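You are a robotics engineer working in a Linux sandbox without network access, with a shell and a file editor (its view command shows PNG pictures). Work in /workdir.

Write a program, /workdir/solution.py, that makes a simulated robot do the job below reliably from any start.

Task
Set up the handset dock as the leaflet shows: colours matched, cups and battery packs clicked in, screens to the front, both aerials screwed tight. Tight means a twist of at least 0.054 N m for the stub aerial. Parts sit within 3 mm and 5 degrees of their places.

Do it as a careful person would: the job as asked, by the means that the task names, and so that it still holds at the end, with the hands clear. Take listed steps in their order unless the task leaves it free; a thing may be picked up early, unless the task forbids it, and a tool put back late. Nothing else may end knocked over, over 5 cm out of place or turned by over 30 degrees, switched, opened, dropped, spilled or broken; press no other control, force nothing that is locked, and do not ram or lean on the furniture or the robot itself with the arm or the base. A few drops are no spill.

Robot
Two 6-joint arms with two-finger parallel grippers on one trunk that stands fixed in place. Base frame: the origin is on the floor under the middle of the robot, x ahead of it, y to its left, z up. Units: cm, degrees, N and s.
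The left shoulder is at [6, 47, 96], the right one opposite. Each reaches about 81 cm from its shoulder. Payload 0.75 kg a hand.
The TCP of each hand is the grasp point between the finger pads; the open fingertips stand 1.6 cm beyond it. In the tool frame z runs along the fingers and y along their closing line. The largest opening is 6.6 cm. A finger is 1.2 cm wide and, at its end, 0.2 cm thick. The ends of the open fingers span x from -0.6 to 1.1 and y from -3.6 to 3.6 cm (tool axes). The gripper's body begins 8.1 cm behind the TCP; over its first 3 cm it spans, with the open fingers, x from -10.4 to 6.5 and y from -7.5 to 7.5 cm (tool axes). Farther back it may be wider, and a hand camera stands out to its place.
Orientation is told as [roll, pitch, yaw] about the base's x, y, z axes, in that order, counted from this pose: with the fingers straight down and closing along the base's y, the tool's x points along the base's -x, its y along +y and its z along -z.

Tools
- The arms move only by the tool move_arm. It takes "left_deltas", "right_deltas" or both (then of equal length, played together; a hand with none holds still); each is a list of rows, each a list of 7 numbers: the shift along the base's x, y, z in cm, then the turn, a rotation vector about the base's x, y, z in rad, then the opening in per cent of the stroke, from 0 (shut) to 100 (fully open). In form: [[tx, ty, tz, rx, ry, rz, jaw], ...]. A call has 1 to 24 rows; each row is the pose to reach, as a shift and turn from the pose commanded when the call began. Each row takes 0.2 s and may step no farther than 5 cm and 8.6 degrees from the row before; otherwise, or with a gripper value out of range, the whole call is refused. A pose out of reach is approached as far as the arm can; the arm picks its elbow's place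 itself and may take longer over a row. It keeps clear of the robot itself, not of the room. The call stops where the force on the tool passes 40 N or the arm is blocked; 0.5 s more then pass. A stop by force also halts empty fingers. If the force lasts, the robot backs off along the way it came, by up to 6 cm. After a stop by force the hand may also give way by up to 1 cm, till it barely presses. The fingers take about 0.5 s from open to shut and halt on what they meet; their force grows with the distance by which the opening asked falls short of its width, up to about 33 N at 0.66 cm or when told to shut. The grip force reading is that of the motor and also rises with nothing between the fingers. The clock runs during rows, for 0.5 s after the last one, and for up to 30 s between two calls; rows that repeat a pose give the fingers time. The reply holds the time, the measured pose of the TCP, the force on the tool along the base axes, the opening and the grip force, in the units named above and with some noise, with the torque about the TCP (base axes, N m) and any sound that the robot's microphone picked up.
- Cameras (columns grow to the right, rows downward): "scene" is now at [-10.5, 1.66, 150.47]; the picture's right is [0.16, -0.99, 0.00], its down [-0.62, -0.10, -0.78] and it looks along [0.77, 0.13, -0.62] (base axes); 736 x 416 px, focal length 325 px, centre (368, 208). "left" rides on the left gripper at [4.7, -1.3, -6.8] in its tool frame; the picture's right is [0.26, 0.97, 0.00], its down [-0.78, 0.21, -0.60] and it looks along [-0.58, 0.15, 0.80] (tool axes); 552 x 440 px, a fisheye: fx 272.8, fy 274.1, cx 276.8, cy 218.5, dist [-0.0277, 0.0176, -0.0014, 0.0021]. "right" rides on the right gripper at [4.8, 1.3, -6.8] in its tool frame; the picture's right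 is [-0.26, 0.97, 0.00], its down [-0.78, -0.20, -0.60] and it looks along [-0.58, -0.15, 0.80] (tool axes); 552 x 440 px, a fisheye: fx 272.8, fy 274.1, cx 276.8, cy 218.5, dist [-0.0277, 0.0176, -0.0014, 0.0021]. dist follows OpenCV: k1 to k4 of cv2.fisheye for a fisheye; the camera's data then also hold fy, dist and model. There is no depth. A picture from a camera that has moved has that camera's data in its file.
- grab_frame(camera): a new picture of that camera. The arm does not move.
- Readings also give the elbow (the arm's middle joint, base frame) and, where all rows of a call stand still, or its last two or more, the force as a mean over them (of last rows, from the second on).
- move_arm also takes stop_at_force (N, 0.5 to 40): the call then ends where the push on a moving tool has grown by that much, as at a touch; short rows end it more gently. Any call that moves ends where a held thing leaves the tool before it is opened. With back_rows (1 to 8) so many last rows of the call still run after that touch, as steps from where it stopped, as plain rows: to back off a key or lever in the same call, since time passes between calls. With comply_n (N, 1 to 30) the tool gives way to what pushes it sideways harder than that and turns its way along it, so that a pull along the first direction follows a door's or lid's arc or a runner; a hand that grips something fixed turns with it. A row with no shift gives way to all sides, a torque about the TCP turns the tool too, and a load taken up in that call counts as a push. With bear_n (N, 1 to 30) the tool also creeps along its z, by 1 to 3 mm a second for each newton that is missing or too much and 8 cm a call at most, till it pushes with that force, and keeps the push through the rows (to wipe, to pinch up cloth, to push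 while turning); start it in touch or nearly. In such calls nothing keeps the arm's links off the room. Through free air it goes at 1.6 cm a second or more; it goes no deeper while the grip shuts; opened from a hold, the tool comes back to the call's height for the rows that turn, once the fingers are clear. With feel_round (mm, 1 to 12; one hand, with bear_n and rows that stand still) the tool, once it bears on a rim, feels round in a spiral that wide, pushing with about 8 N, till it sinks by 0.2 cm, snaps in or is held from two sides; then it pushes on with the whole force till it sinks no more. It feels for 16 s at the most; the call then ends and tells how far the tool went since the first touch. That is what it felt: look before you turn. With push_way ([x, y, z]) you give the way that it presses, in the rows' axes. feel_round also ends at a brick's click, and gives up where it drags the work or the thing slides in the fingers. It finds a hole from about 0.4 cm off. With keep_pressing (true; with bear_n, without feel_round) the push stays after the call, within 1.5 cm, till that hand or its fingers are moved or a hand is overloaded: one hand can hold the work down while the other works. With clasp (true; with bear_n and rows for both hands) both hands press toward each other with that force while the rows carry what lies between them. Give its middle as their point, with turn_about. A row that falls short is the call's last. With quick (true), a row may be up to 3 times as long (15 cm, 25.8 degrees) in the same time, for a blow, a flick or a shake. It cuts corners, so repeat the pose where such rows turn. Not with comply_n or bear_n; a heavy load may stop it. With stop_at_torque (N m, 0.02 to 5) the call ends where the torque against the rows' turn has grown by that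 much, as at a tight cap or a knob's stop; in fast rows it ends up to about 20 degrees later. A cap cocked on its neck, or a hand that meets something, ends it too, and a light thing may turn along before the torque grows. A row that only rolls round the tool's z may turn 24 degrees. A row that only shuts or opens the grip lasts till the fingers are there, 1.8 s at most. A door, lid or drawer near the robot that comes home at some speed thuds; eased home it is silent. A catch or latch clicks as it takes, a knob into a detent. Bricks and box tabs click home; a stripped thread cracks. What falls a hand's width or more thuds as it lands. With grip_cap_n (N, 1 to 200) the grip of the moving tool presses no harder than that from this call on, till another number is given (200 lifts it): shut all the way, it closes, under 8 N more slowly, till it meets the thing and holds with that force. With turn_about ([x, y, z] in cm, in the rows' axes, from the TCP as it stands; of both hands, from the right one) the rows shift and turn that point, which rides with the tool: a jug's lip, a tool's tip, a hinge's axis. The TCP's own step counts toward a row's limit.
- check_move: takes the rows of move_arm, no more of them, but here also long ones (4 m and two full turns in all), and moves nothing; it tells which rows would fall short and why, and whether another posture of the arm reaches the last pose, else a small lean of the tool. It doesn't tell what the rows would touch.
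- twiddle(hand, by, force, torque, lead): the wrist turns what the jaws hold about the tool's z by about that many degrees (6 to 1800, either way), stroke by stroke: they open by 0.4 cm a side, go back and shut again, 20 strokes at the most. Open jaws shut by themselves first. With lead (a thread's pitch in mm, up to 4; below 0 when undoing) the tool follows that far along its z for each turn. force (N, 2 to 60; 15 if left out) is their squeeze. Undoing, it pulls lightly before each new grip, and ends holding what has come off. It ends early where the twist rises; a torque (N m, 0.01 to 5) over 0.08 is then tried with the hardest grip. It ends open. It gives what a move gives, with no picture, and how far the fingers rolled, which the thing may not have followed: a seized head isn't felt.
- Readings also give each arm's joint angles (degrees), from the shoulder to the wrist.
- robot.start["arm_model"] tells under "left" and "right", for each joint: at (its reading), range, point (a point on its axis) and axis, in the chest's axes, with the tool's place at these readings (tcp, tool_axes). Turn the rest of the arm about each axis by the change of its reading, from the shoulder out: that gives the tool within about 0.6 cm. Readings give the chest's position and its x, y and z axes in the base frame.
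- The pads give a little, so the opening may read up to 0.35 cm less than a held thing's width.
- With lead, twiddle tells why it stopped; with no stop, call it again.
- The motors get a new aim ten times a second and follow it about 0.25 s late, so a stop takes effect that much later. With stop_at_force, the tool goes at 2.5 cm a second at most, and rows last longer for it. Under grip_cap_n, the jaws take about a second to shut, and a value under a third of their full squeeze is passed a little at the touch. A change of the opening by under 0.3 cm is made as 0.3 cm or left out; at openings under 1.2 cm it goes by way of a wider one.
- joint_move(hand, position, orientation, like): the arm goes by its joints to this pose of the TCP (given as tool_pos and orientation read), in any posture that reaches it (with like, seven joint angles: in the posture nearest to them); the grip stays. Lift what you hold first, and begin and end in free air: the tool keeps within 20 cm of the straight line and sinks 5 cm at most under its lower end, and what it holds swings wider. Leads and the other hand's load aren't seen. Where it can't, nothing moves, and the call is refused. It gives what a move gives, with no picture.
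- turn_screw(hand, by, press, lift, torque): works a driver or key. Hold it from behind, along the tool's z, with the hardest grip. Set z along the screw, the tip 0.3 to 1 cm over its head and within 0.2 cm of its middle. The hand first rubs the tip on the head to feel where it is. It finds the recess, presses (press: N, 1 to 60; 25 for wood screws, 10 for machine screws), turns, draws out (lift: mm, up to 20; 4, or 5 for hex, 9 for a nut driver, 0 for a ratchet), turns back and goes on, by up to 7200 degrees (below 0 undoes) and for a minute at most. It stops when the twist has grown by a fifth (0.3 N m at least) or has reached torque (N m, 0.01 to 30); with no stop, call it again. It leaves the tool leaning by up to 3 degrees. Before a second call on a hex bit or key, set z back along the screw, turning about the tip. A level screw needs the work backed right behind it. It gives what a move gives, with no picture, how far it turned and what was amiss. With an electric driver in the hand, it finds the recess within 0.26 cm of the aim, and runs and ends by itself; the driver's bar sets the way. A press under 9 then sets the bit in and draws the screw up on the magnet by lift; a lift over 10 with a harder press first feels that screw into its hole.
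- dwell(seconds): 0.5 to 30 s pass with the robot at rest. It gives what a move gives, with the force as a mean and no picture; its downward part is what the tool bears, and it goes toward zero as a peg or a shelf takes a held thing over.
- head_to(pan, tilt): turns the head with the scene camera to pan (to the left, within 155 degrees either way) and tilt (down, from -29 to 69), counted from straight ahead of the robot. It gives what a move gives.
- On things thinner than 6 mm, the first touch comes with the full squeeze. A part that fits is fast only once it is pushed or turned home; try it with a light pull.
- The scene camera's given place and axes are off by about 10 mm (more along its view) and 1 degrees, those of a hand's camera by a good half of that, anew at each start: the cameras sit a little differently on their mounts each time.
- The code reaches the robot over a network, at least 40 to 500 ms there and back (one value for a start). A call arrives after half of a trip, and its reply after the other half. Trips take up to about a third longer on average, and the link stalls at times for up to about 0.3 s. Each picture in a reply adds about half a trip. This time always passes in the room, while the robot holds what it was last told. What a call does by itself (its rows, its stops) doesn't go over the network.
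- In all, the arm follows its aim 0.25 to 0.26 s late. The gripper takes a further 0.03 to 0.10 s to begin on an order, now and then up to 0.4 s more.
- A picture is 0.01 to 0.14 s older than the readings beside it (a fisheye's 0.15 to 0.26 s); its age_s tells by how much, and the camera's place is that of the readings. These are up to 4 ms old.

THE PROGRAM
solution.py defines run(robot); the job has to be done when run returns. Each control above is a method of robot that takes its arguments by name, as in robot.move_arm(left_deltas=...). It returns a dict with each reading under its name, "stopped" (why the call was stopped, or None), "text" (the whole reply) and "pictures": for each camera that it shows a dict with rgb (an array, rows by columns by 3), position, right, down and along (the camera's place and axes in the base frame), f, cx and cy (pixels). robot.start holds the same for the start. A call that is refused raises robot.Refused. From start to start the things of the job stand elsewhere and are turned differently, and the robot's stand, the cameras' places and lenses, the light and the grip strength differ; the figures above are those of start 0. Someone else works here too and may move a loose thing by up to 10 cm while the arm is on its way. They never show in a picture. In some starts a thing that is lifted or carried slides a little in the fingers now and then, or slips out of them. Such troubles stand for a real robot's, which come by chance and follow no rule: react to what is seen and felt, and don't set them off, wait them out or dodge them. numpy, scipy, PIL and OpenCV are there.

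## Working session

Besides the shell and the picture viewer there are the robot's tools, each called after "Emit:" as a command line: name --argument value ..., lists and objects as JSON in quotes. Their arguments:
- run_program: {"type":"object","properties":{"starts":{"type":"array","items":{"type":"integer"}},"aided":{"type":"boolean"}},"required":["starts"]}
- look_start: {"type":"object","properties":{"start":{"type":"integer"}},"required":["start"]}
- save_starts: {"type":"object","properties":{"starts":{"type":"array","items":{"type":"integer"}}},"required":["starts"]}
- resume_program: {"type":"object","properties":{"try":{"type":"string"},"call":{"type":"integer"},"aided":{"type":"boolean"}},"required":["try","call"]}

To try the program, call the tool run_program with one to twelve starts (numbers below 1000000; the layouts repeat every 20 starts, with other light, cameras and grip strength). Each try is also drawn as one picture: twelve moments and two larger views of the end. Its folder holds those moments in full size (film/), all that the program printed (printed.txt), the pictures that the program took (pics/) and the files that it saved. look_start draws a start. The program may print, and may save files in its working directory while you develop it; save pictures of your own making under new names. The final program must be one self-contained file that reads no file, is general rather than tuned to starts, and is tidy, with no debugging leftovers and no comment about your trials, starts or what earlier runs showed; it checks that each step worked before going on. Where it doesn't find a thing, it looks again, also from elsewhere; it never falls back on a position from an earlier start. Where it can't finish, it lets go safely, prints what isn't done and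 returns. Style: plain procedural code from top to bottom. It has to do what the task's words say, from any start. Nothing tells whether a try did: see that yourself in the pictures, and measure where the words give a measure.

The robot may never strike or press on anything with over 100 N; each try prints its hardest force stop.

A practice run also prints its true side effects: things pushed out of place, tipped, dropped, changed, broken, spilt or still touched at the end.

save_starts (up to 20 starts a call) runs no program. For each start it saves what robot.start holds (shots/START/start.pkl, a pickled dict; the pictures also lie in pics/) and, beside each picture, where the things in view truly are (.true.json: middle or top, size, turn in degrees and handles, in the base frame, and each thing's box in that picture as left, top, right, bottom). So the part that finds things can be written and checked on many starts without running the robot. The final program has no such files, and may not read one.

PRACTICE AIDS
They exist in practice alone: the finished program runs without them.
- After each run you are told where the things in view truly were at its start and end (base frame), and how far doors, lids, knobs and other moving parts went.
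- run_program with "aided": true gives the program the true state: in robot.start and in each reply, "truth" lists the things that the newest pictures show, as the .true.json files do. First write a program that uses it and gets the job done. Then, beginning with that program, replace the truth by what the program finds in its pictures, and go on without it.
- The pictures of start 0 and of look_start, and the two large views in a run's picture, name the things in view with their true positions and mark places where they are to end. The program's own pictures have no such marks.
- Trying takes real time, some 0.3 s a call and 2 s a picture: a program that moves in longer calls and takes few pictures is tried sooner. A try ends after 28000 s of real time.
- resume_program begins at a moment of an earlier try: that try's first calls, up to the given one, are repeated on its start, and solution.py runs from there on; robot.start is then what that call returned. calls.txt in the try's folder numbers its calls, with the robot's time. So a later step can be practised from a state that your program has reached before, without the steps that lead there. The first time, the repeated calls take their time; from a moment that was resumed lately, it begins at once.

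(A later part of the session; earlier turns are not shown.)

```bash
cd /workdir; cat src/c_vision.py
```

```text
# ---------------------------------------------------------------- pictures

def project(picture, points):
    """Pixels of points that are given in the camera's axes."""
    x, y, z = points[..., 0], points[..., 1], points[..., 2]
    if "dist" in picture:
        k1, k2, k3, k4 = picture["dist"]
        off_axis = np.hypot(x, y) + 1e-9
        angle = np.minimum(np.arctan2(off_axis, z), 1.7)
        square = angle * angle
        scale = angle * (1 + square * (k1 + square * (k2 + square * (k3 + square * k4)))) / off_axis
    else:
        scale = 1 / np.maximum(z, 1e-3)
    return np.stack([picture["f"] * scale * x + picture["cx"], picture.get("fy", picture["f"]) * scale * y + picture["cy"]], -1)


def pixels(picture, points):
    return project(picture, apply(inv(picture["pose"]), points))


def lookup(image, places):
    """The image at these pixels; beyond the frame, at its border."""
    height, width = image.shape[:2]
    return image[np.clip(places[..., 1] + 0.5, 0, height - 1).astype(int), np.clip(places[..., 0] + 0.5, 0, width - 1).astype(int)]


def paint_hull(image, places, value, grow=0):
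    hull = cv2.convexHull(np.clip(places, -2000, 2000).round().astype(np.int32))
    cv2.fillConvexPoly(image, hull, value)
    if grow:
        cv2.polylines(image, [hull], True, value, 2 * grow + 1)


def given_pose(picture):
    left, _, right = np.linalg.svd(np.stack([picture["right"], picture["down"], picture["along"]], 1))
    return frame(left @ right, picture["position"])


def grab(camera):
    picture = dict(LINK["robot"].grab_frame(camera=camera)["pictures"][camera])
    picture["log"] = cv2.GaussianBlur(np.log(np.asarray(picture["rgb"], np.float32) + 10), (0, 0), 0.6)
    picture["hidden"] = np.ones(picture["log"].shape[:2], np.uint8)
    picture["hidden"][4:-4, 4:-4] = 0
    picture["pose"] = given_pose(picture)
    dev_picture(camera, picture)  # DEV
    return picture


def look(hand):
    """A picture from the hand's camera, with its true pose and with what the robot hides marked."""
    picture, arm = grab(hand), ARM[hand]
    picture.update(hand=hand, joints=solve_joints(inv(SHOULDER[hand]) @ picture["pose"] @ inv(arm["given_mount"]), True))
    picture["pose"] = tool(hand, picture["joints"]) @ arm["mount"]
    hidden = picture["hidden"]
    rows, columns = np.indices(hidden.shape)
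    hidden[np.hypot(columns - picture["cx"], rows - picture["cy"]) > 276] = 1
    heights = np.linspace(FINGER[0, 0], FINGER[-1, 0], 16)
    half, inner, outer = (np.interp(-heights, -FINGER[:, 0], FINGER[:, k]) for k in (1, 2, 3))
    for side in (-1, 1):
        rings = np.stack([np.c_[PAD[0] + edge * half, side * (opening(hand) / 2 + face), heights]
                          for edge in (-1, 0, 1) for face in (inner, outer)], 1)
        rings = project(picture, apply(inv(arm["mount"]), rings))
        for k in range(len(rings) - 1):
            paint_hull(hidden, rings[k:k + 2].reshape(-1, 2), 1, 4)
    other = other_hand(hand)
    centres, radii = arm_spheres(other, sensed(other)[None], opening(other))
    for point, radius in zip(apply(inv(picture["pose"]), centres[0]), radii):
        if point[2] > radius:
            place = project(picture, point).round().astype(int)
            cv2.circle(hidden, tuple(place.tolist()), int(1.2 * picture["f"] * (radius + 0.7) / norm(point)), 1, -1)
    return picture


def tints(picture):
    """For each pixel, its number in TINTS; the board's wood tells the light and the colour cast."""
    if "tints" not in picture:
        places = pixels(picture, grid(np.arange(-17, 11, 1.0), np.arange(-42, 43, 1.0), [0.0]))
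        seen = lookup(picture["log"], places[lookup(picture["hidden"], places) == 0]) - np.log(np.array(PAINT["wood"]) + 10)
        seen = seen[np.ptp(seen, axis=1) < 0.35]
        if len(seen) > 30:
            LINK["light"] = np.median(seen[seen.mean(1) >= np.percentile(seen.mean(1), 60)], 0)
        red, green, blue = np.moveaxis(picture["log"] - LINK.get("light", 0), -1, 0)
        picture["tints"] = np.select(
            [(blue - red > 0.4) & (blue - green > 0.18), (green - red > 0.25) & (green - blue > 0.12),
             (red - green > 0.29) & (green - blue > 0.18), green - blue > 0.5,
             (red + green + blue < 3 * np.log(72)) & (green - blue < 0.22)],
            [TINTS.index(name) for name in ("blue", "green", "orange", "yellow", "black")], 0).astype(np.uint8)
    return picture["tints"]


# ---------------------------------------------------------------- what the things should look like

def cast_at(thing, eye, rays):
    """Which rays (in the thing's axes) meet it, how far away, and on which of its planes."""
    inverse = 1 / np.where(np.abs(rays) < 1e-9, 1e-9, rays)
    first, second = ((thing["middle"] + side * thing["half"] - eye) * inverse for side in (-1, 1))
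    index = np.flatnonzero(np.maximum(np.minimum(first, second).max(1), 0) <= np.maximum(first, second).min(1))
    planes, owner = thing["planes"], thing["owner"]
    slope = planes[:, :3] @ rays[index].T + 1e-12
    depth = -(planes @ np.r_[eye, 1])[:, None] / slope
    entering, starts = np.where(slope < 0, depth, -np.inf), np.flatnonzero(np.diff(owner, prepend=-1))
    near, far = np.maximum.reduceat(entering, starts), np.minimum.reduceat(np.where(slope < 0, np.inf, depth), starts)
    near[(near > far) | (near < 0)] = np.inf
    hit = np.isfinite(near.min(0))
    return index[hit], near.min(0)[hit], np.where(owner[:, None] == near.argmin(0), entering, -np.inf).argmax(0)[hit]


def cast(scene, eye, rays):
    """What each ray meets first in a scene, which is a list of things with their poses."""
    count = len(rays)
    seen = dict(depth=np.full(count, 1e3), paint=np.full((count, 3), 4.9), tint=np.zeros(count, int),
                normal=np.zeros((count, 3)), name=np.full(count, "", object))
    for thing, pose in scene:
        index, depth, plane = cast_at(thing, (eye - pose[:3, 3]) @ pose[:3, :3], rays @ pose[:3, :3])
        nearer = depth < seen["depth"][index]
        index, solid = index[nearer], thing["owner"][plane[nearer]]
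        seen["depth"][index], seen["normal"][index] = depth[nearer], thing["planes"][plane[nearer], :3] @ pose[:3, :3].T
        seen["paint"][index], seen["tint"][index], seen["name"][index] = thing["paint"][solid], thing["tint"][solid], thing["name"]
    return seen


def present_scene():
    return [(thing, where(thing)) for thing in placed()]


def visible_edges(picture, camera, scene, thing):
    """The points of the thing's outline that should show as edges, with the change of colour across each."""
    pose, eye, into_camera = where(thing), camera[:3, 3], inv(camera)
    points, along, first, second = np.split(thing["outline"], 4, axis=1)
    facing = [((apply(inv(pose), eye) - points) * normal).sum(1) > 0 for normal in (first, second)]
    is_crease = facing[0] & facing[1] & ((first * second).sum(1) < 0.6)
    points, along = apply(pose, points), along @ pose[:3, :3].T
    across = np.cross(along, unit(points - eye))
    keep = (is_crease | (facing[0] != facing[1])) & (norm(across) > 0.12)
    keep &= lookup(picture["hidden"], project(picture, apply(into_camera, points))) == 0
    points, along, across, length = points[keep], along[keep], unit(across[keep]), norm(across[keep])
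    distance = norm(points - eye)
    step = np.maximum(0.05, 0.0025 * distance)
    one, two = (cast(scene, eye, unit(points - eye + side * step[:, None] * across)) for side in (1, -1))
    keep = (distance - np.minimum(one["depth"], two["depth"])) * (length if thing["is_rod"] else 1) < 0.12 + 5 * step
    keep &= (one["name"] == thing["name"]) | (two["name"] == thing["name"])
    colour = one["paint"] - two["paint"]
    shade = np.log((1.63 + np.maximum(one["normal"][:, 2], -0.4)) / (1.63 + np.maximum(two["normal"][:, 2], -0.4)))
    keep &= ((np.abs(colour).max(1) > 0.05) | (norm(one["normal"] - two["normal"]) > 0.9)
             | ((np.abs(one["depth"] - two["depth"]) > 0.5) & (np.abs(shade) > 0.1)))
    points, along, across = points[keep], along[keep], across[keep]
    places, is_foot = project(picture, apply(into_camera, points)), (thing["name"] == "dock") & (points[:, 2] < 0.1)
    normal = unit(project(picture, apply(into_camera, points + 0.01 * along)) - places)[:, ::-1] * [-1, 1]
    rate = ((project(picture, apply(into_camera, points + 0.01 * across)) - places) * normal).sum(1)[:, None] / 0.01
    return dict(points=points, places=places, normal=normal * np.sign(rate), rate=across * np.abs(rate),
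                colour=colour[keep], shade=shade[keep], length=np.minimum(2.5 * length[keep], 1),
                is_dim=(np.maximum(one["paint"], two["paint"])[keep].max(1) < np.log(85)) | is_foot)


def edge_response(picture, edges, reach):
    """How well the picture shows each expected edge at offsets across it, and how much each edge counts."""
    offsets = np.arange(-reach - 2, reach + 2.1, 0.5)
    line = edges["places"][:, None] + offsets[:, None] * edges["normal"][:, None]
    profile = 0
    for aside in (-1.5, 0, 1.5):
        places = (line + aside * edges["normal"][:, None, ::-1] * [-1, 1]).astype(np.float32)
        profile = profile + cv2.remap(picture["log"], places, None, cv2.INTER_LINEAR, borderMode=cv2.BORDER_REPLICATE) / 3
    change, broad_change = profile[:, 6:-2] - profile[:, 2:-6], profile[:, 8:] - profile[:, :-8]
    hue = edges["colour"] - edges["colour"].mean(1, keepdims=True)
    light, vivid = edges["colour"].mean(1) + edges["shade"], norm(hue) > 0.3
    trust = np.where(np.abs(light) > 0.25, light, 0) * np.where(vivid, 0.3, 1)
    response = (broad_change * hue[:, None]).sum(2) + trust[:, None] * change.mean(2)
    response /= np.maximum(np.where(edges["is_dim"], 0.3, 0.7) * (norm(hue) ** 2 + trust * light), 1e-3)[:, None]
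    plain = (norm(hue) < 0.15) & (trust == 0)
    response[plain] = np.abs(change[plain].mean(2)) / 0.25
    weight = np.where(vivid, 1, np.clip(np.abs(light), 0.3, 1) * np.where(plain, 0.5, 1))
    return offsets[4:-4], np.maximum(response, 0), weight * edges["length"]


def likeliest_edge(offsets, response, expected, blur):
    """The offset of the best edge near the expected one, and how sure it is."""
    left, middle, right = response[:, :-2], response[:, 1:-1], response[:, 2:]
    score = ((middle >= left) & (middle > right)) * np.minimum(middle, 1) ** 1.5
    score = score * np.exp(-0.5 * ((offsets[1:-1] - expected[:, None]) / blur) ** 2)
    best = np.arange(len(score)), score.argmax(1)
    fine = 0.5 * (left[best] - right[best]) / np.minimum(left[best] - 2 * middle[best] + right[best], -1e-6)
    return offsets[1:-1][best[1]] + 0.5 * np.clip(fine, -1, 1), score[best] ** 2 / (score.sum(1) + 0.05)


def leeway(place, angle, axes=np.eye(3)):
    """The weights that hold a pose to its expected place (cm) and turn (degrees) along these axes."""
    return block_diag(*(axes / (np.ones(3) * spread) ** 2 @ axes.T for spread in (place, np.radians(angle))))


FIXED = leeway(1e-3, 1e-2)
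SLIDING = leeway([0.7, 0.7, 0.03], [0.2, 0.2, 8])
LOOSE = leeway(0.5, 6)
DOCK_LEEWAY = leeway([0.2, 0.2, 0.01], [0.05, 0.05, 1])
CAMERA_LEEWAY = leeway(0.13, 0.18)


def fit(pictures, thing, weights, blur, camera_weights=CAMERA_LEEWAY):
    """Moves the thing, within its leeway, till its edges and those of what is clicked to it lie on those of the pictures.

    It gets "shown", how many of its edges between two colours were looked for, "support", the share of them
    that was found, and a "credit" for all edges found less those missed.
    Returns the cameras' poses, which give way a little too.
    """
    members = [thing] + [rider for rider in riders(thing) if rider["kind"] == "cup"]
    poses = np.array([where(thing)] + [picture["pose"] for picture in pictures])
    pivots = np.vstack([centre(thing), poses[1:, :3, 3]])
    prior = block_diag(weights, *[camera_weights] * len(pictures))
    steps, cameras = np.zeros((len(poses), 6)), poses[1:]
    thing.update(support=0, shown=0, credit=0)
    for width in np.r_[np.geomspace(blur, 1, 1 + int(np.ceil(np.log(blur) / 0.6))), 1]:
        scene, found = present_scene(), []
        for k, j in grid(np.arange(len(pictures)), np.arange(len(members))):
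            edges = visible_edges(pictures[k], cameras[k], scene, members[j])
            if len(edges["points"]):
                slopes = np.zeros((len(edges["points"]), len(poses), 6))
                for index, sign in ((0, 1), (k + 1, -1)):
                    slopes[:, index] = sign * np.c_[edges["rate"], np.cross(edges["points"] - pivots[index], edges["rate"])]
                offsets, response, weight = edge_response(pictures[k], edges, int(2 * width + 2))
                found.append((slopes.reshape(len(weight), -1), response, weight,
                              norm(edges["rate"]), norm(edges["colour"]) > 0.05, edges["length"]))
        if not found:
            break
        slopes, response, weight, scale, painted, length = (np.concatenate(column) for column in zip(*found))
        change = np.zeros(steps.size)
        for _ in range(3):
            target, sure = likeliest_edge(offsets, response, slopes @ change, width)
            weighted = slopes.T * weight * sure / (2 * width) ** 2
            change = np.linalg.solve(weighted @ slopes + prior, weighted @ target - prior @ steps.ravel())
        steps += change.reshape(-1, 6)
        met = (response * (np.abs(offsets - (slopes @ change)[:, None]) < np.maximum(0.8, 0.05 * scale)[:, None])).max(1) > 0.4
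        count = weight ** 2 * painted
        thing.update(shown=count.sum(), support=count @ met / (count.sum() + 3),
                     credit=count @ (met - 0.45) + (0.9 * length * ~painted) @ (met - 0.3))
        fitted, *cameras = moved(poses, steps, pivots)
        set_pose(thing, fitted)
    dev_fit(pictures, [(thing, weights)], poses, steps)  # DEV
    return cameras


def colour_match(pictures, thing):
    """The share of the thing's visible surface that has the colour it should have."""
    points = apply(where(thing), thing["middle"] + thing["half"] * RANDOM.uniform(-1, 1, (800, 3)))
    scene, right, looked_at = present_scene(), 0, 0
    for picture in pictures:
        eye, places = picture["pose"][:3, 3], pixels(picture, points)
        seen = cast(scene, eye, unit(points - eye))
        visible = (seen["name"] == thing["name"]) & (seen["tint"] > 0) & (lookup(picture["hidden"], places) == 0)
        right += (visible & (lookup(tints(picture), places) == seen["tint"])).sum()
        looked_at += visible.sum()
    return right / (looked_at + 10)


# ---------------------------------------------------------------- searching pictures

def climb(score, poses, spread, point, rounds=5, brood=250):
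    """The best pose that random steps of shrinking size, turning about a point of the pose, lead to."""
    for k in range(rounds):
        best = poses[np.argsort(-score(poses))[:8]]
        parents = best[RANDOM.integers(len(best), size=brood)]
        steps = RANDOM.normal(size=(brood, 6)) * spread * 0.1 ** (k / rounds)
        poses = np.concatenate([best, moved(parents, steps, apply(parents, point))])
    scores = score(poses)
    return poses[scores.argmax()], scores.max()


def dock_likeness(picture, views):
    """For poses of the dock in the camera's axes, how well its colours and the wood about it match the picture."""
    if "pattern" not in LINK:
        points = np.r_[grid(np.arange(-9, 9.1, 2.0), np.arange(-19.25, 20, 3.5), [DOCK_TOP]),
                       grid([-4.4, -3.0], np.add.outer(list(BAYS.values()), [-3.2, -1.8, 1.0, 2.3]).ravel(), [DOCK_TOP])]
        paint = cast([(THINGS[name], np.eye(4)) for name in ("board", "dock")], 1e2 * Z, unit(points - 1e2 * Z))["paint"]
        LINK["pattern"] = points, paint
    points, paint = LINK["pattern"]
    if "soft" not in picture:
        picture["soft"] = cv2.GaussianBlur(picture["log"], (0, 0), 1.5)
    places = project(picture, apply(views, points))
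    shown = (lookup(picture["hidden"], places) == 0)[..., None]
    count = shown.sum(1, keepdims=True) + 1e-6
    seen, due = ((colours - (colours * shown).sum(1, keepdims=True) / count) * shown
                 for colours in (lookup(picture["soft"], places), paint))
    seen, due = (colours - 0.6 * colours.mean(2, keepdims=True) for colours in (seen, due))
    match = (seen * due).sum((1, 2)) / np.sqrt((seen ** 2).sum((1, 2)) * (due ** 2).sum((1, 2)) + 1e-6)
    return match * np.minimum(count.ravel() / len(points) * 2, 1)


def evidence(picture, thing):
    """An image that is 1 where the thing's colour shows unexplained, -1 where it can't be, and 0 where unknown."""
    own = tints(picture) == thing["tint"][0]
    covered, dark, explained = np.zeros((3,) + own.shape, np.uint8)
    for other, pose in present_scene():
        if other["kind"] != "ground" and other is not thing:
            for low, high, tint in zip(other["low"], other["high"], other["tint"]):
                places = pixels(picture, apply(pose, grid(*np.linspace(low, high, 3).T)))
                paint_hull(covered, places, 1)
                if other["kind"] == "fixture":
                    paint_hull(dark, places, 1)
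                if tint == thing["tint"][0]:
                    paint_hull(explained, places, 1, 2)
    image = np.where(own, 1.0 - explained, np.where(np.isin(tints(picture), thing["tint"][thing["tint"] > 0]), 0, 0.7 * covered - 1))
    if thing["tint"][0] == TINTS.index("black"):
        image *= 1 - own * (0.3 * covered + 0.4 * dark)
    return (image * (1 - picture["hidden"])).astype(np.float32)


def silhouette_score(thing, pictures, images, poses):
    """The evidence inside the thing's outline less that close around it, summed over the pictures."""
    inner = thing["half"] * ([0.45, 0.45, 1] if thing["is_rod"] else 1)
    points, areas, is_outer = [], [], []
    for outer, k, side in grid([0, 1], np.arange(3), [-1, 1]):
        half = inner + outer * np.clip(0.7 * inner, 0.6, 1.2)
        counts = np.clip(np.ceil(half * 1.3), 2, 6).astype(int)
        face = grid(*[[side] if j == k else (2 * np.arange(n) + 1) / n - 1 for j, n in enumerate(counts)]) * half
        is_screen = thing["kind"] == "handset" and (outer, k, side) == (0, 0, -1)
        points.append(face + thing["middle"])
        areas.append(np.tile(side * np.eye(3)[k] * half.prod() / half[k] / len(face) * (not is_screen), (len(face), 1)))
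        is_outer += [outer == 1] * len(face)
    points, areas, is_outer = np.vstack(points), np.vstack(areas), np.array(is_outer)
    total = np.zeros(len(poses))
    for picture, image in zip(pictures, images):
        views = inv(picture["pose"]) @ poses
        eyes = inv(views)[:, :3, 3] - thing["middle"]
        seen = lookup(image, project(picture, apply(views, points)))
        seen = np.where(is_outer, -0.6 * np.maximum(seen, 0), seen + 0.6 * np.maximum(seen, 0))
        total += (np.maximum(unit(eyes) @ areas.T, 0) * seen).sum(1) * np.minimum(35 / norm(eyes), 1) ** 2
    return total / (norm(areas[~is_outer]).sum() / 4)


def rest_leeway(thing, pose):
    """How a thing that rests in about this pose can be off it."""
    if thing["kind"] == "stylus" and pose[2, 2] > 0.7:
        return leeway([0.7, 0.7, 0.1], [12, 12, 1])
    is_leaning = 0.1 < abs(pose[2, 2]) < 0.7 if thing["is_rod"] else np.abs(pose[2, :3]).max() < 0.997
    if is_leaning or apply(pose, corners(thing))[:, 2].min() > 1:
        return LOOSE
    return leeway([0.7, 0.7, 0.2], [2, 2, 8]) if thing["is_rod"] and pose[2, 2] < 0.7 else SLIDING


def is_confirmed(thing, least=0.5):
    return thing["support"] > least and thing["shown"] > 15


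def is_refuted(thing):
    return thing["support"] < 0.35 and thing["shown"] > 15 and thing["credit"] < 0


def track(picture, thing, weights, spread=2.0):
    """Fits a thing that should lie within its leeway, or so many times that; if held, it may have slid down in the fingers.

    Returns whether it was found there, or None if too little of it is in view to tell.
    A thing that isn't in the hand also corrects the arm's model for the posture of this, the hand's newest picture.
    """
    arm, expected, is_held, is_dock = ARM[picture["hand"]], where(thing), rides_on(thing, picture["hand"]), thing["name"] == "dock"

    def fit_from(pose, handicap):
        set_pose(thing, pose)
        camera = fit([picture], thing, weights, 8, FIXED if is_held or "pinned" in picture else CAMERA_LEEWAY)[0]
        return thing["credit"] - handicap * thing["shown"], {key: thing[key] for key in ("at", "support", "shown", "credit")}, camera
    results = [fit_from(expected, 0)]
    if thing["shown"] <= 15:
        set_pose(thing, expected)
        return None
    if thing["support"] < 0.75:
        set_pose(thing, expected)
        poses = moved(expected, spread * RANDOM.multivariate_normal(np.zeros(6), np.linalg.inv(weights), 1500), centre(thing))
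        if is_dock:
            poses[0] = climb(lambda poses: dock_likeness(picture, inv(picture["pose"]) @ poses), poses, [1, 1, 0, 0, 0, 0.05], np.zeros(3))[0]
        else:
            poses = poses[np.argsort(-silhouette_score(thing, [picture], [evidence(picture, thing)], poses))]
        results += [fit_from(pose, 0.2 if is_held else 0.05) for pose in poses[:4]]
        for slide in np.arange(0.6, 4.5, 0.6) if is_held else ():
            results.append(fit_from(shift(*slide * tool(picture["hand"])[:3, :3] @ arm["down"]) @ expected, 0.2))
    _, best, camera = max(results, key=lambda result: result[0])
    thing.update(best)
    is_as_taken = is_held and best is results[0][1]
    is_plain = is_dock or thing["support"] > (0.55 if is_as_taken else 0.8)
    if not is_confirmed(thing, 0.35 if is_as_taken else 0.5) or not (is_plain or colour_match([picture], thing) > 0.5):
        set_pose(thing, expected)
        return False
    if not is_held:
        arm["base"] = camera @ inv(links(picture["joints"] + arm["offset"])[2] @ arm["mount"])
        picture.update(pose=camera, pinned=True)
    return True


def rough_guesses(thing, pictures, images, low, high, height=0):
    """The likeliest poses, by its outline alone, of the thing resting so high over the ground within these bounds, with their merits."""
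    score = partial(silhouette_score, thing, pictures, images)
    spacing, is_handset = 0.4 if thing["is_rod"] else 0.8, thing["kind"] == "handset"
    places = grid(np.arange(low[0], high[0], spacing), np.arange(low[1], high[1], spacing), [0.0])
    guesses = []
    for up in [up for up, _ in RESTS[thing["kind"]] if up.sum() > 0 or (is_handset and up[0] < 0)]:
        middles = places + np.outer(ground_height(places) + height + abs(up @ thing["half"]), Z)
        seen = np.array([lookup(image, pixels(picture, middles)) for picture, image in zip(pictures, images)])
        votes = seen.sum(0) + 1.3 * RANDOM.random(len(places))
        if is_handset or height:
            votes = np.maximum(votes, 0) + cv2.dilate(seen.sum(0).reshape(len(np.unique(places[:, 0])), -1), np.ones((9, 9))).ravel()
        likely = places[np.argsort(-votes)[:min(450, (votes > 1.31).sum() + 1)]]
        yaws = [0] if thing["is_rod"] and up[2] else np.arange(0, 360 if is_handset and not up[0] else 180, 15)
        poses = lifted(resting(thing, up, (likely[:, None] + np.outer(yaws, Z)).reshape(-1, 3)), height)
        scores, lean = score(poses), 0.15 * (thing["kind"] == "stylus" and up[2])
        for _ in range(3):
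            if len(poses):
                near = norm(apply(poses, thing["middle"]) - apply(poses[scores.argmax()], thing["middle"])) < 4
                seeds = poses[near][np.argsort(-scores[near])[:8]]
                guesses.append(climb(score, seeds, [0.6, 0.6, 0, lean, lean, 0.12], thing["middle"], 5, 300 if lean else 80))
                poses, scores = poses[~near], scores[~near]
    return sorted(guesses, key=lambda guess: -guess[1])


def fitted_flips(thing, pose, pictures):
    """Fits the thing each way round that has this outline. Returns the poses that hold up, each after its credit."""
    results = []
    flips = [np.eye(4), turn(X, 180)] + ([] if thing["is_rod"] else [turn(Y, 180), turn(Z, 180)])
    poses = lifted(pose, -overhang(thing, pose)) @ shift(*thing["middle"]) @ flips @ shift(*-thing["middle"])
    for flipped in [*poses, *[lifted(low, overhang(thing, low)) for low in poses if overhang(thing, low) > 0.3]]:
        if thing["is_rod"] and flipped[2, 2] < -0.7:
            continue
        set_pose(thing, flipped)
        weights = rest_leeway(thing, flipped)
        fit(pictures, thing, weights, 4)
        match = colour_match(pictures, thing)
        is_as_before = thing["last_seen"] is not None and norm(between(thing["last_seen"], flipped)[3:]) < 1
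        dev_note("   guess", thing["name"], centre(thing), where(thing)[2, :3], thing["support"], thing["shown"], match, thing["credit"] * match ** 2)  # DEV
        has_room = thing["kind"] in ("stylus", "handset") or thing_room(thing, where(thing)[None], 1)[0] > -1.2
        if is_confirmed(thing, 0.62 if weights is LOOSE else 0.5) and match > 0.45 and thing["credit"] > 0 and has_room:
            results.append((thing["credit"] * match ** 2 * (1.3 if is_as_before and not thing["is_doubtful"] else 1), where(thing)))
    return results


def search(thing, pictures, low=BOARD_LOW, high=BOARD_HIGH, may_lean=False):
    """Looks for the thing within these bounds, resting in any way or, if need be, lying or leaning on another.

    Returns 0 if it wasn't found, and else up to 1, by how much better its pose fits than one that is turned over.
    """
    thing.update(on=None, at=None)
    images = [evidence(picture, thing) for picture in pictures]
    heights = [0, HANDSET_THICKNESS] if may_lean and thing["kind"] != "handset" else [0]
    guesses = sum((rough_guesses(thing, pictures, images, low, high, height) for height in heights), [])
    results, first_merit = [], 0
    for pose, merit in sorted(guesses, key=lambda guess: -guess[1])[:6]:
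        middle = apply(pose, thing["middle"])
        dev_note("   rough", middle, pose[2, :3], merit)  # DEV
        if merit < max(0.2, 0.6 * first_merit) or (results and norm(middle - apply(results[0][1], thing["middle"])) > 4):
            continue
        views = [picture for picture, image in zip(pictures, images) if silhouette_score(thing, [picture], [image], pose[None]) > 0.1]
        views = sorted(views, key=lambda picture: norm(picture["pose"][:3, 3] - middle))[:4]
        if len(views) > 1:
            results += fitted_flips(thing, pose, views)
            for _ in range(2 * may_lean):
                spread = [1, 1, 1.5, 0.35, 0.35, 0.25]
                leaning, _ = climb(partial(silhouette_score, thing, pictures, images), pose[None], spread, thing["middle"], 10, 400)
                results += [(0.8 * credit, fitted) for credit, fitted in fitted_flips(thing, leaning, views)]
            results = [result for result in results if apply(result[1], thing["middle"])[0] > low[0] - 2]
            results.sort(key=lambda result: -result[0])
            first_merit = max(first_merit, merit * bool(results))
    thing["at"] = results[0][1] if results else None
    if not results:
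        return 0
    axes = slice(2, 3) if thing["is_rod"] else slice(3)
    rivals = [credit for credit, pose in results if norm((pose - thing["at"])[:3, axes].T).max() > 0.7]
    return max(1 - max(rivals, default=0) / results[0][0], 0.01)
```

```bash
cd /workdir; cat src/d_motion.py
```

```text
# ---------------------------------------------------------------- room to move

# Space off the board that is left to the leaflet, to whatever lies at the sides, to the robot's stand and to the wall.
KEEP_OUT = [(shift(41, 5, 0), np.array([19, 35, 30])), (shift(18, 67, 0), np.array([42, 20, 5])),
            (shift(18, -67, 0), np.array([42, 20, 7])), (shift(-47, 0, 0), np.array([23, 80, 10])),
            (shift(0, -88, 0), np.array([100, 20, 100]))]


def fill(low, high, radius):
    """Spheres (x, y, z, radius) that fill a box."""
    low, high = np.add(low, radius), np.subtract(high, radius)
    counts = np.ceil(np.maximum(high - low, 0) / (1.5 * radius) - 0.01).astype(int) + 1
    centres = grid(*[np.linspace(a, b, n) if n > 1 else [(a + b) / 2] for a, b, n in zip(low, high, counts)])
    return np.c_[centres, np.full(len(centres), radius)]


def spheres_of(thing, largest):
    return fill(thing["middle"] - thing["half"], thing["middle"] + thing["half"], min(thing["half"].min(), largest))


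def hand_spheres():
    """Spheres in tool axes; the last column tells to which side each goes when the fingers open."""
    finger = []
    for z in (1.4, 0.9, 0.3, -0.4, -1.2, -2.2, -3.4, -4.8, -6.6):
        half, inner, outer = (np.interp(-z, -FINGER[:, 0], FINGER[:, k]) for k in (1, 2, 3))
        finger.append(fill([PAD[0] - half, inner, z], [PAD[0] + half, outer, z], (outer - inner) / 2))
    finger = np.vstack(finger)
    body = np.vstack([fill([-2.4, -7.7, -11.1], [2.8, 7.7, -8.0], 1.55), fill([-10.6, -2.4, -13], [-5.6, 2.4, -8.4], 1.4),
                      fill([3.6, -2.2, -9.4], [6.7, 2.2, -6.3], 1.2), fill([-6, -2, -14], [4, 2, -10], 2),
                      fill([-3.2, -3.2, -23], [3.2, 3.2, -10], 3.2)])
    return np.vstack([np.c_[spheres, np.full(len(spheres), side)]
                      for spheres, side in ((finger, 1), (finger * [1, -1, 1, 1], -1), (body, 0))])


HAND_SPHERES = hand_spheres()
HAND_SLOP = 0.1 * norm(HAND_SPHERES[:, :3] - 1.5 * Z)     # farther from the fingertips, more room is wanted


def other_hand(hand):
    return HANDS[hand == "left"]


def load_of(hand):
    return [thing for thing in parts() if rides_on(thing, hand)]


def hand_at(poses, gaps):
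    """The centres of the hand's spheres at these tool poses and openings."""
    return apply(poses, HAND_SPHERES[:, :3] + np.multiply.outer(np.multiply.outer(gaps, HAND_SPHERES[:, 4] / 2), Y))


def arm_spheres(hand, joints, gap):
    """Centres and radii of spheres over hand and forearm, for each row of joint angles."""
    base = ARM[hand]["base"]
    elbow, wrist, pose = links(joints + ARM[hand]["offset"])
    forearm = apply(base, wrist[:, None] + np.linspace(0.1, 1, 7)[:, None] * (elbow - wrist)[:, None])
    return np.concatenate([hand_at(base @ pose, gap), forearm], 1), np.r_[HAND_SPHERES[:, 3], [3.5] * 7]


def blocks_of(things):
    """The things as boxes: the pose of the middle and half the size."""
    blocks = []
    for thing in things:
        pose = where(thing)
        if thing["name"] == "dock":
            blocks.append((pose @ shift(0, 0, DOCK_TOP / 2), thing["half"] * [1, 1, 0] + DOCK_TOP / 2 * Z))
            blocks += [(pose @ shift(x, y, DOCK_TOP), np.array([0.5, 0.5, STUD_HEIGHT])) for x, y in STUDS.values()]
        else:
            blocks.append((pose @ shift(*thing["middle"]), thing["half"]))
    return blocks


def room(centres, radii, wanted, blocks):
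    """For each row of spheres, the smallest gap to the blocks as a share of the gap wanted; 1 at most."""
    least = np.ones(len(centres))
    lowest, highest = (centres - (radii + wanted)[:, None]).min(1), (centres + (radii + wanted)[:, None]).max(1)
    for pose, half in blocks:
        reach = np.abs(pose[:3, :3]) @ half
        near = np.flatnonzero(((lowest < pose[:3, 3] + reach) & (highest > pose[:3, 3] - reach)).all(1) & (least > -1))
        outside = np.abs((centres[near] - pose[:3, 3]) @ pose[:3, :3]) - half
        gaps = norm(np.maximum(outside, 0)) + np.minimum(outside.max(2), 0) - radii
        least[near] = np.minimum(least[near], (gaps / wanted).min(1))
    return least


def hand_room(poses, gaps, things, keep_out=()):
    """The room that the hand has among the things when it works at these poses."""
    centres, body = hand_at(poses, gaps), HAND_SPHERES[:, 4] == 0
    return np.minimum(room(centres, HAND_SPHERES[:, 3], 0.3 + HAND_SLOP, blocks_of(things)),
                      room(centres[:, body], HAND_SPHERES[body, 3], HAND_SLOP[body], keep_out))


def thing_room(thing, poses, wanted):
    """The room that the thing has in these poses among the other things."""
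    spheres = spheres_of(thing, 1.3)
    others = [other for other in placed() if other["kind"] != "ground" and other is not thing and not rides_on(other, thing["name"])]
    return room(apply(poses, spheres[:, :3]), spheres[:, 3], np.full(len(spheres), wanted), blocks_of(others))


def travel_room(hand, joints, gap):
    """The room that the arm and its load have when they pass through these joint angles."""
    load, other = load_of(hand), other_hand(hand)
    centres, radii = arm_spheres(hand, joints, gap)
    wanted = 4 + np.r_[HAND_SLOP, [2] * 7]
    for thing in load:
        spheres = spheres_of(thing, 0.9)
        carried = apply(tool(hand, joints) @ inv(tool(hand)) @ where(thing), spheres[:, :3])
        centres, radii, wanted = np.concatenate([centres, carried], 1), np.r_[radii, spheres[:, 3]], np.r_[wanted, [4.5] * len(spheres)]
    blocks = blocks_of(thing for thing in placed() if not rides_on(thing, hand)) + KEEP_OUT
    if not all(is_placed(thing) for thing in parts()):
        blocks.append((shift(0, 0, 0), np.array([40, 70, 13])))
    others, sizes = arm_spheres(other, sensed(other)[None], opening(other))
    blocks += [(shift(*point), np.full(3, size + 1)) for point, size in zip(others[0, ::2], sizes[::2]) if size > 1]
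    return room(centres, radii, wanted, blocks)


# ---------------------------------------------------------------- moving

def call(tool_name, **arguments):
    """Tells whether the robot took the call and went through with it."""
    try:
        reply = getattr(LINK["robot"], tool_name)(**arguments)
    except LINK["robot"].Refused as refusal:
        print("Refused:", refusal)
        return False
    LINK["reading"] = reply
    LINK["clicks"] += any(word in line for line in reply["text"].splitlines() if "heard" in line for word in ("snap", "click"))
    dev_call(tool_name, arguments, reply)  # DEV
    return not reply["stopped"] and "out of reach" not in reply["text"]


def dense(path, step=3.5):
    """The path of joint angles with enough points put between for the tool to make only small steps."""
    points = [path[:1]]
    for start, end in zip(path, path[1:]):
        poses = links(np.linspace(start, end, 9))[2]
        length = norm(np.diff(poses[:, :3, 3], axis=0)).max() / step
        swing = Rotation.from_matrix(poses[1:, :3, :3] @ np.swapaxes(poses[:-1, :3, :3], 1, 2)).magnitude().max() / 0.125
        points.append(np.linspace(start, end, 2 + int(8 * max(length, swing)))[1:])
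    return np.vstack(points)


def send(hand, path, rest=0, **options):
    """Commands the joints along the path. Tells whether the robot went through with it."""
    arm = ARM[hand]
    path = np.array([arm["aim"], *path] + [path[-1]] * rest)
    path[1:, 2], path[1:, 4] = np.maximum(path[1:, 2], np.radians(23)), np.maximum(path[1:, 4], np.radians(10))
    path = dense(path)[1:]
    for piece in np.array_split(path, (len(path) + 23) // 24):
        start = links(arm["aim"])[2]
        rows = [[*between(start, pose).tolist(), 100 * arm["jaw"] / WIDEST] for pose in links(piece)[2]]
        if not call("move_arm", **{hand + "_deltas": rows}, **options):
            arm["aim"], arm["astray"] = aim_for(hand, sensed(hand)), True
            return False
        arm["aim"] = piece[-1]
    return True


def set_aim(hand, joints):
    """Goes to these joint angles by an absolute command, after which the robot's aim is known for sure."""
    pose = SHOULDER[hand] @ links(joints)[2]
    angles = Rotation.from_matrix(pose[:3, :3] @ STRAIGHT_DOWN).as_euler("xyz", degrees=True)
    like = np.insert(np.degrees(joints * JOINT_SIGNS[hand]), 2, 0)
    if call("joint_move", hand=hand, position=pose[:3, 3].tolist(), orientation=angles.tolist(), like=like.tolist()):
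        ARM[hand].update(aim=joints, astray=False)


def grip(hand, width, **options):
    ARM[hand]["jaw"] = float(np.clip(width, 0, WIDEST))
    return send(hand, [ARM[hand]["aim"]], 1, **options)


def route(hand, goal, gap):
    """The least risky way to the goal on which the arm first rises by its shoulder and at last sinks by it."""
    start, shoulder = sensed(hand), np.eye(6)[1]
    rises = grid(*[[0, 0.1, 0.22, 0.36, 0.55]] * 2)
    best = np.inf, None
    for first, second in rises[np.argsort(rises.sum(1))]:
        path = np.array([start, start - first * shoulder, goal - second * shoulder, goal])
        if best[0] > 0.1 * (first + second):
            risk = (np.exp(6 - 6 * travel_room(hand, dense(path, 1.8), gap)) - 1).sum() / 400
            best = min(best, (risk + 0.1 * (first + second), path), key=lambda pair: pair[0])
    return best[1]


def aim_for(hand, joints):
    """The aim that makes the joints settle at these angles, but for their play."""
    heights = links(joints[..., None, :] + 1e-5 * np.eye(7, 6))[2][..., 2, 3]
    return joints + SAG * (heights[..., :6] - heights[..., 6:]) / 1e-5 + ARM[hand]["bias"]


def learn_bias(hand, start, least):
    """Learns how far off their aim the joints settle; those that came more than the least angle have used up their play."""
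    arm, here = ARM[hand], sensed(hand)
    lag = arm["aim"] - aim_for(hand, here)
    play = np.where(np.abs(here - start) > least, PLAY * np.sign(here - start), np.clip(lag, -PLAY, PLAY))
    arm["bias"] = arm["bias"] + 0.25 * np.clip(lag - play, -0.012, 0.012)


def travel(hand, goal, jaw=None):
    """Goes through free air to these joint angles. Tells whether it got there."""
    arm = ARM[hand]
    if not np.isfinite(goal).all():
        return False
    if arm["astray"]:
        arm["bias"] = np.zeros(6)
        set_aim(hand, aim_for(hand, sensed(hand)) - 0.02 * np.eye(6)[1])
    arm.update(base=arm["stand"], jaw=arm["jaw"] if jaw is None else jaw)
    way = route(hand, goal, max(arm["jaw"], opening(hand)))
    path, trailing, origin = [], np.zeros(6), way[0]
    for start, end, step in zip(way, way[1:], (2, 3.5, 2)):
        if norm(end - start) > 0:
            moving = np.abs(end - start) > CLOSE_ENOUGH
            trailing, origin = np.where(moving, PLAY * np.sign(end - start), trailing), np.where(moving, start, origin)
            path += list(aim_for(hand, dense(np.array([start, end, end]), step)[1:]) + trailing)
    went = send(hand, path or [arm["aim"]], 1)
    if went:
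        learn_bias(hand, origin, 0.03)
    return went


def park(hand):
    if np.abs(sensed(hand) - PARKED).max() > 0.1:
        travel(hand, PARKED)


def give_for(hand, force, point):
    """How far beyond their place the joints must be aimed for the tool to push with this force at this point."""
    joints = sensed(hand)
    poses = tool(hand, np.vstack([joints, joints + 1e-5 * np.eye(6)]))
    places = apply(poses, apply(inv(poses[0]), point)) / 100
    return (places[1:] - places[0]) / 1e-5 @ force / STIFFNESS


def nudge(hand, target, push=None, point=None, step=1.0, rest=1):
    """One straight move to the target that allows for the play in the joints; in touch, with a push (N) at a point."""
    start, here = sensed(hand), tool(hand)
    way = between(here, target)
    count = 1 + int(max(norm(way[:3]) / step, norm(way[3:]) / (0.08 * step)))
    path = joints_for(hand, moved(here, np.outer(np.arange(1, count + 1) / count, way), here[:3, 3]))
    path = path[path[:, 2] > min(np.radians(25), start[2])] - start
    if not len(path):
        return False
    give = 0 if push is None else give_for(hand, np.asarray(push, float), target[:3, 3] if point is None else point)
    side = np.sign(path[-1] + give) * (np.abs(path[-1] + give) > CLOSE_ENOUGH)
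    went = send(hand, aim_for(hand, start + path) + give + PLAY * side, rest)
    if went and push is None:
        learn_bias(hand, start, 1.5 * CLOSE_ENOUGH)
    return went


def sweep(hand, poses, push=np.zeros(3), **options):
    """Takes the tool through these close poses, the first of which is about where it is, with a push (N) at the pads."""
    joints = joints_for(hand, poses[1:])
    if not np.isfinite(joints).all():
        return False
    trailing = [np.clip(ARM[hand]["aim"] - aim_for(hand, sensed(hand)), -PLAY, PLAY)]
    for step in np.diff([sensed(hand), *joints], axis=0):
        trailing.append(np.clip(trailing[-1] + 4 * step, -PLAY, PLAY))
    return send(hand, aim_for(hand, joints) + trailing[1:] + give_for(hand, push, apply(tool(hand), PAD)), **options)


def settle(hand, target, within, tries, point=PAD, upright=0.5):
    """Nudges till a point of the tool is within so many cm of its target; errors in height count by `upright`."""
    for attempt in range(tries + 1):
        error = between(tool(hand), target, point)
        if norm(error[:3] * [1, 1, upright]) < within and norm(error[3:]) < 0.008 + 0.05 * within:
            return True
        if attempt == tries or not nudge(hand, target):
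            return False


def descend(hand, target, within=0.12):
    """Comes straight down on the target from above it. Tells whether nothing was in the way."""
    height = tool(hand)[2, 3] - target[2, 3]
    settle(hand, lifted(target, height), 2 * within, 3, upright=0.2)
    for stop in np.linspace(height, 0.3, 2 + int(height / 2.2))[1:]:
        if not nudge(hand, lifted(target, stop)):
            return False
        if tool(hand)[2, 3] - target[2, 3] > stop + 0.9:
            bias = ARM[hand]["bias"]
            nudge(hand, lifted(target, stop))
            if tool(hand)[2, 3] - target[2, 3] > stop + 0.9:
                ARM[hand]["bias"] = bias
                return False
        settle(hand, lifted(target, stop), 2.5 * within, 2, upright=0)
    return True


def rise(hand, height):
    """Goes straight up, or as far as the arm reaches."""
    target = lifted(tool(hand), height)
    nudge(hand, lifted(tool(hand), min(height, 1.5)), step=0.5)
    return nudge(hand, target, step=1.5, rest=1)


# ---------------------------------------------------------------- looking about

def viewpoints(hand, point, nearest, farthest, count=900):
    """Joint angles from which the hand's camera has a clear view of the point, with their costs and the camera's places."""
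    lean = np.c_[RANDOM.normal(0, 0.5, (count, 2)), np.zeros(count)]
    axes = rot(lean) @ turn(Z, RANDOM.uniform(0, 360, count))[:, :3, :3] @ STRAIGHT_DOWN
    eye, distance = ARM[hand]["mount"][:3, 3], RANDOM.uniform(nearest, farthest, count)
    poses = frame(axes, point) @ frame(place=-eye - np.outer(distance, unit(np.array([-0.33, -0.04 * eye[1], 1]))))
    joints, eyes = joints_for(hand, poses), apply(poses, eye)
    cost = strain(joints)
    keep = np.flatnonzero(np.isfinite(cost) & (eyes[:, 2] - point[2] > 0.3 * distance))
    keep = keep[travel_room(hand, joints[keep], WIDEST) >= 0.8]
    scene = [(thing, pose) for thing, pose in present_scene() if (np.abs(apply(inv(pose), point) - thing["middle"]) > thing["half"] + 0.3).any()]
    keep = keep[cast(scene, point, unit(eyes[keep] - point))["depth"] > distance[keep]]
    return joints[keep], cost[keep], eyes[keep]


def look_at(point, hands=HANDS, distances=(15, 24), unlike=(), steep=1):
    """A picture of the point by whichever of the hands can best take it, from another side than these pictures."""
    choices = []
    for hand in hands:
        joints, cost, eyes = viewpoints(hand, point, *distances)
        cost = cost + 0.25 * np.abs(joints - sensed(hand)).max(1) + 0.04 * norm(eyes - point) - steep * unit(eyes - point)[:, 2]
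        for picture in unlike:
            cost += 4 * np.maximum(unit(eyes - point) @ unit(picture["pose"][:3, 3] - point) - 0.5, 0)
        if len(cost):
            choices.append((cost.min(), hand, joints[cost.argmin()]))
    if not choices:
        return []
    _, hand, joints = min(choices, key=lambda choice: choice[0])
    park(other_hand(hand))
    travel(hand, joints, WIDEST)
    return [look(hand)]


def find_dock():
    """The dock's pose in the robot's base frame, or None."""
    tilts = [(0, 52), (0, 42), (20, 50), (-20, 50), (0, 62)]
    for pan, tilt in tilts:
        call("head_to", pan=pan, tilt=tilt)
        picture = grab("scene")

        def score(poses):
            return dock_likeness(picture, inv(picture["pose"]) @ poses)
        guesses = grid(np.arange(24, 76, 1.5), np.arange(-30, 31, 2.0), [70, 75, 80], [-24, -12, 0, 12, 24])
        poses = frame(place=guesses[:, :3]) @ turn(Z, guesses[:, 3])
        scores = np.concatenate([score(some) for some in np.array_split(poses, 10)])
        pose, merit = climb(score, poses[np.argsort(-scores)[:8]], [1, 1, 2, 0, 0, 0.08], np.zeros(3))
        picture["pose"] = inv(pose) @ picture["pose"]
        camera = fit([picture], THINGS["dock"], FIXED, 2, leeway([2, 2, 3], [0.3, 0.3, 4]))[0]
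        dev_note("dock", merit, pose[:3, 3], THINGS["dock"]["support"], (given_pose(picture) @ inv(camera))[:3, 3])  # DEV
        if merit > 0.6 and THINGS["dock"]["support"] > 0.4:
            return given_pose(picture) @ inv(camera)
    return None


def relocate_dock():
    """Looks at the dock from afar, in case it has been moved. Tells whether it was seen."""
    pictures = []
    for _ in range(4):
        pictures += look_at(centre(THINGS["dock"]), HANDS, (28, 36), pictures)
        if pictures and track(pictures[-1], THINGS["dock"], leeway([2, 2, 0.01], [0.05, 0.05, 5])):
            dev_note("DOCK", between(np.eye(4), where(THINGS["dock"])))  # DEV
            return True
    return False


def solve_arm(hand, shots, base):
    """Fits the arm's base, its joints' offsets and its camera's mount to where the camera was seen to be."""
    joints, cameras = (np.array(column) for column in zip(*shots))
    spread = np.r_[2, 2, 2, 0.015, 0.015, 0.04, 0.03, 0.03, 0.03, 0.06, 0.06, 0.06, 0.4, 0.4, 0.6, 0.007, 0.007, 0.007]

    def model(values):
        values = values * spread
        return dict(base=moved(base, values[:6], np.zeros(3)), offset=values[6:12],
                    mount=MOUNT[hand] @ frame(rot(values[15:]), values[12:15]))

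    def misfit(values):
        arm = model(values)
        error = arm["base"] @ links(joints + arm["offset"])[2] @ arm["mount"] @ inv(cameras)
        return np.r_[np.c_[error[:, :3, 3] / 0.06, Rotation.from_matrix(error[:, :3, :3]).as_rotvec() / 0.004].ravel(), values]
    values = least_squares(misfit, np.zeros(18)).x
    values = least_squares(misfit, values, loss="soft_l1").x
    ARM[hand].update(model(values), stand=model(values)["base"])
    dev_note("arm", hand, len(shots), "rms", np.sqrt((misfit(values)[:-18].reshape(-1, 6) ** 2).mean(0)), values * spread)  # DEV
    return np.abs(misfit(values)[:-18]).reshape(-1, 6).max(1)


def calibrate(hand):
    """Views the dock from many postures. Returns the pictures, or None if the arm could not be pinned down."""
    dock, base, shots, pictures, tried = THINGS["dock"], ARM[hand]["base"], [], [], [PARKED]
    side = 1 if hand == "left" else -1
    for attempt in range(22):
        point = np.array([0, side * RANDOM.uniform(-3, 12), DOCK_TOP + 1.5])
        joints, cost, eyes = viewpoints(hand, point, 22, 32)
        if not len(joints):
            continue
        novelty = norm((joints[:, None] - tried) * [3, 1.5, 1.5, 1, 1.5, 0.6]).min(1) * min(attempt / 2, 1)
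        cost += 0.5 * np.abs(joints - sensed(hand)).max(1) - 2 * novelty - 3 * np.minimum(unit(eyes - point)[:, 2], 0.8)
        tried.append(joints[cost.argmin()])
        travel(hand, tried[-1], WIDEST)
        picture = look(hand)
        if len(shots) < 5:
            spread, wrist = np.array([1.5, 1.5, 1.5, 0.07, 0.07, 0.07]), apply(picture["pose"], -8 * Z)
            guesses = moved(picture["pose"], RANDOM.normal(size=(3000, 6)) * spread, wrist)
            picture["pose"], _ = climb(lambda poses: dock_likeness(picture, inv(poses)), guesses, spread / 2, 25 * Z, 7)
        camera = fit([picture], dock, FIXED, 10, leeway(2, 4))[0]
        dev_note("view", np.degrees(picture["joints"]), dock["support"], dock["shown"])  # DEV
        if dock["support"] > 0.55 and dock["shown"] > 200:
            shots.append((picture["joints"], camera))
            pictures.append(picture)
            misfits = solve_arm(hand, shots, base)
            if len(shots) > 5 and misfits.max() > 6:
                del shots[misfits.argmax()], pictures[misfits.argmax()]
                misfits = solve_arm(hand, shots, base)
            if len(shots) >= 10 and misfits.max() <= 6:
                for picture, (_, camera) in zip(pictures, shots):
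                    picture["pose"] = camera
                return pictures
    return None
```

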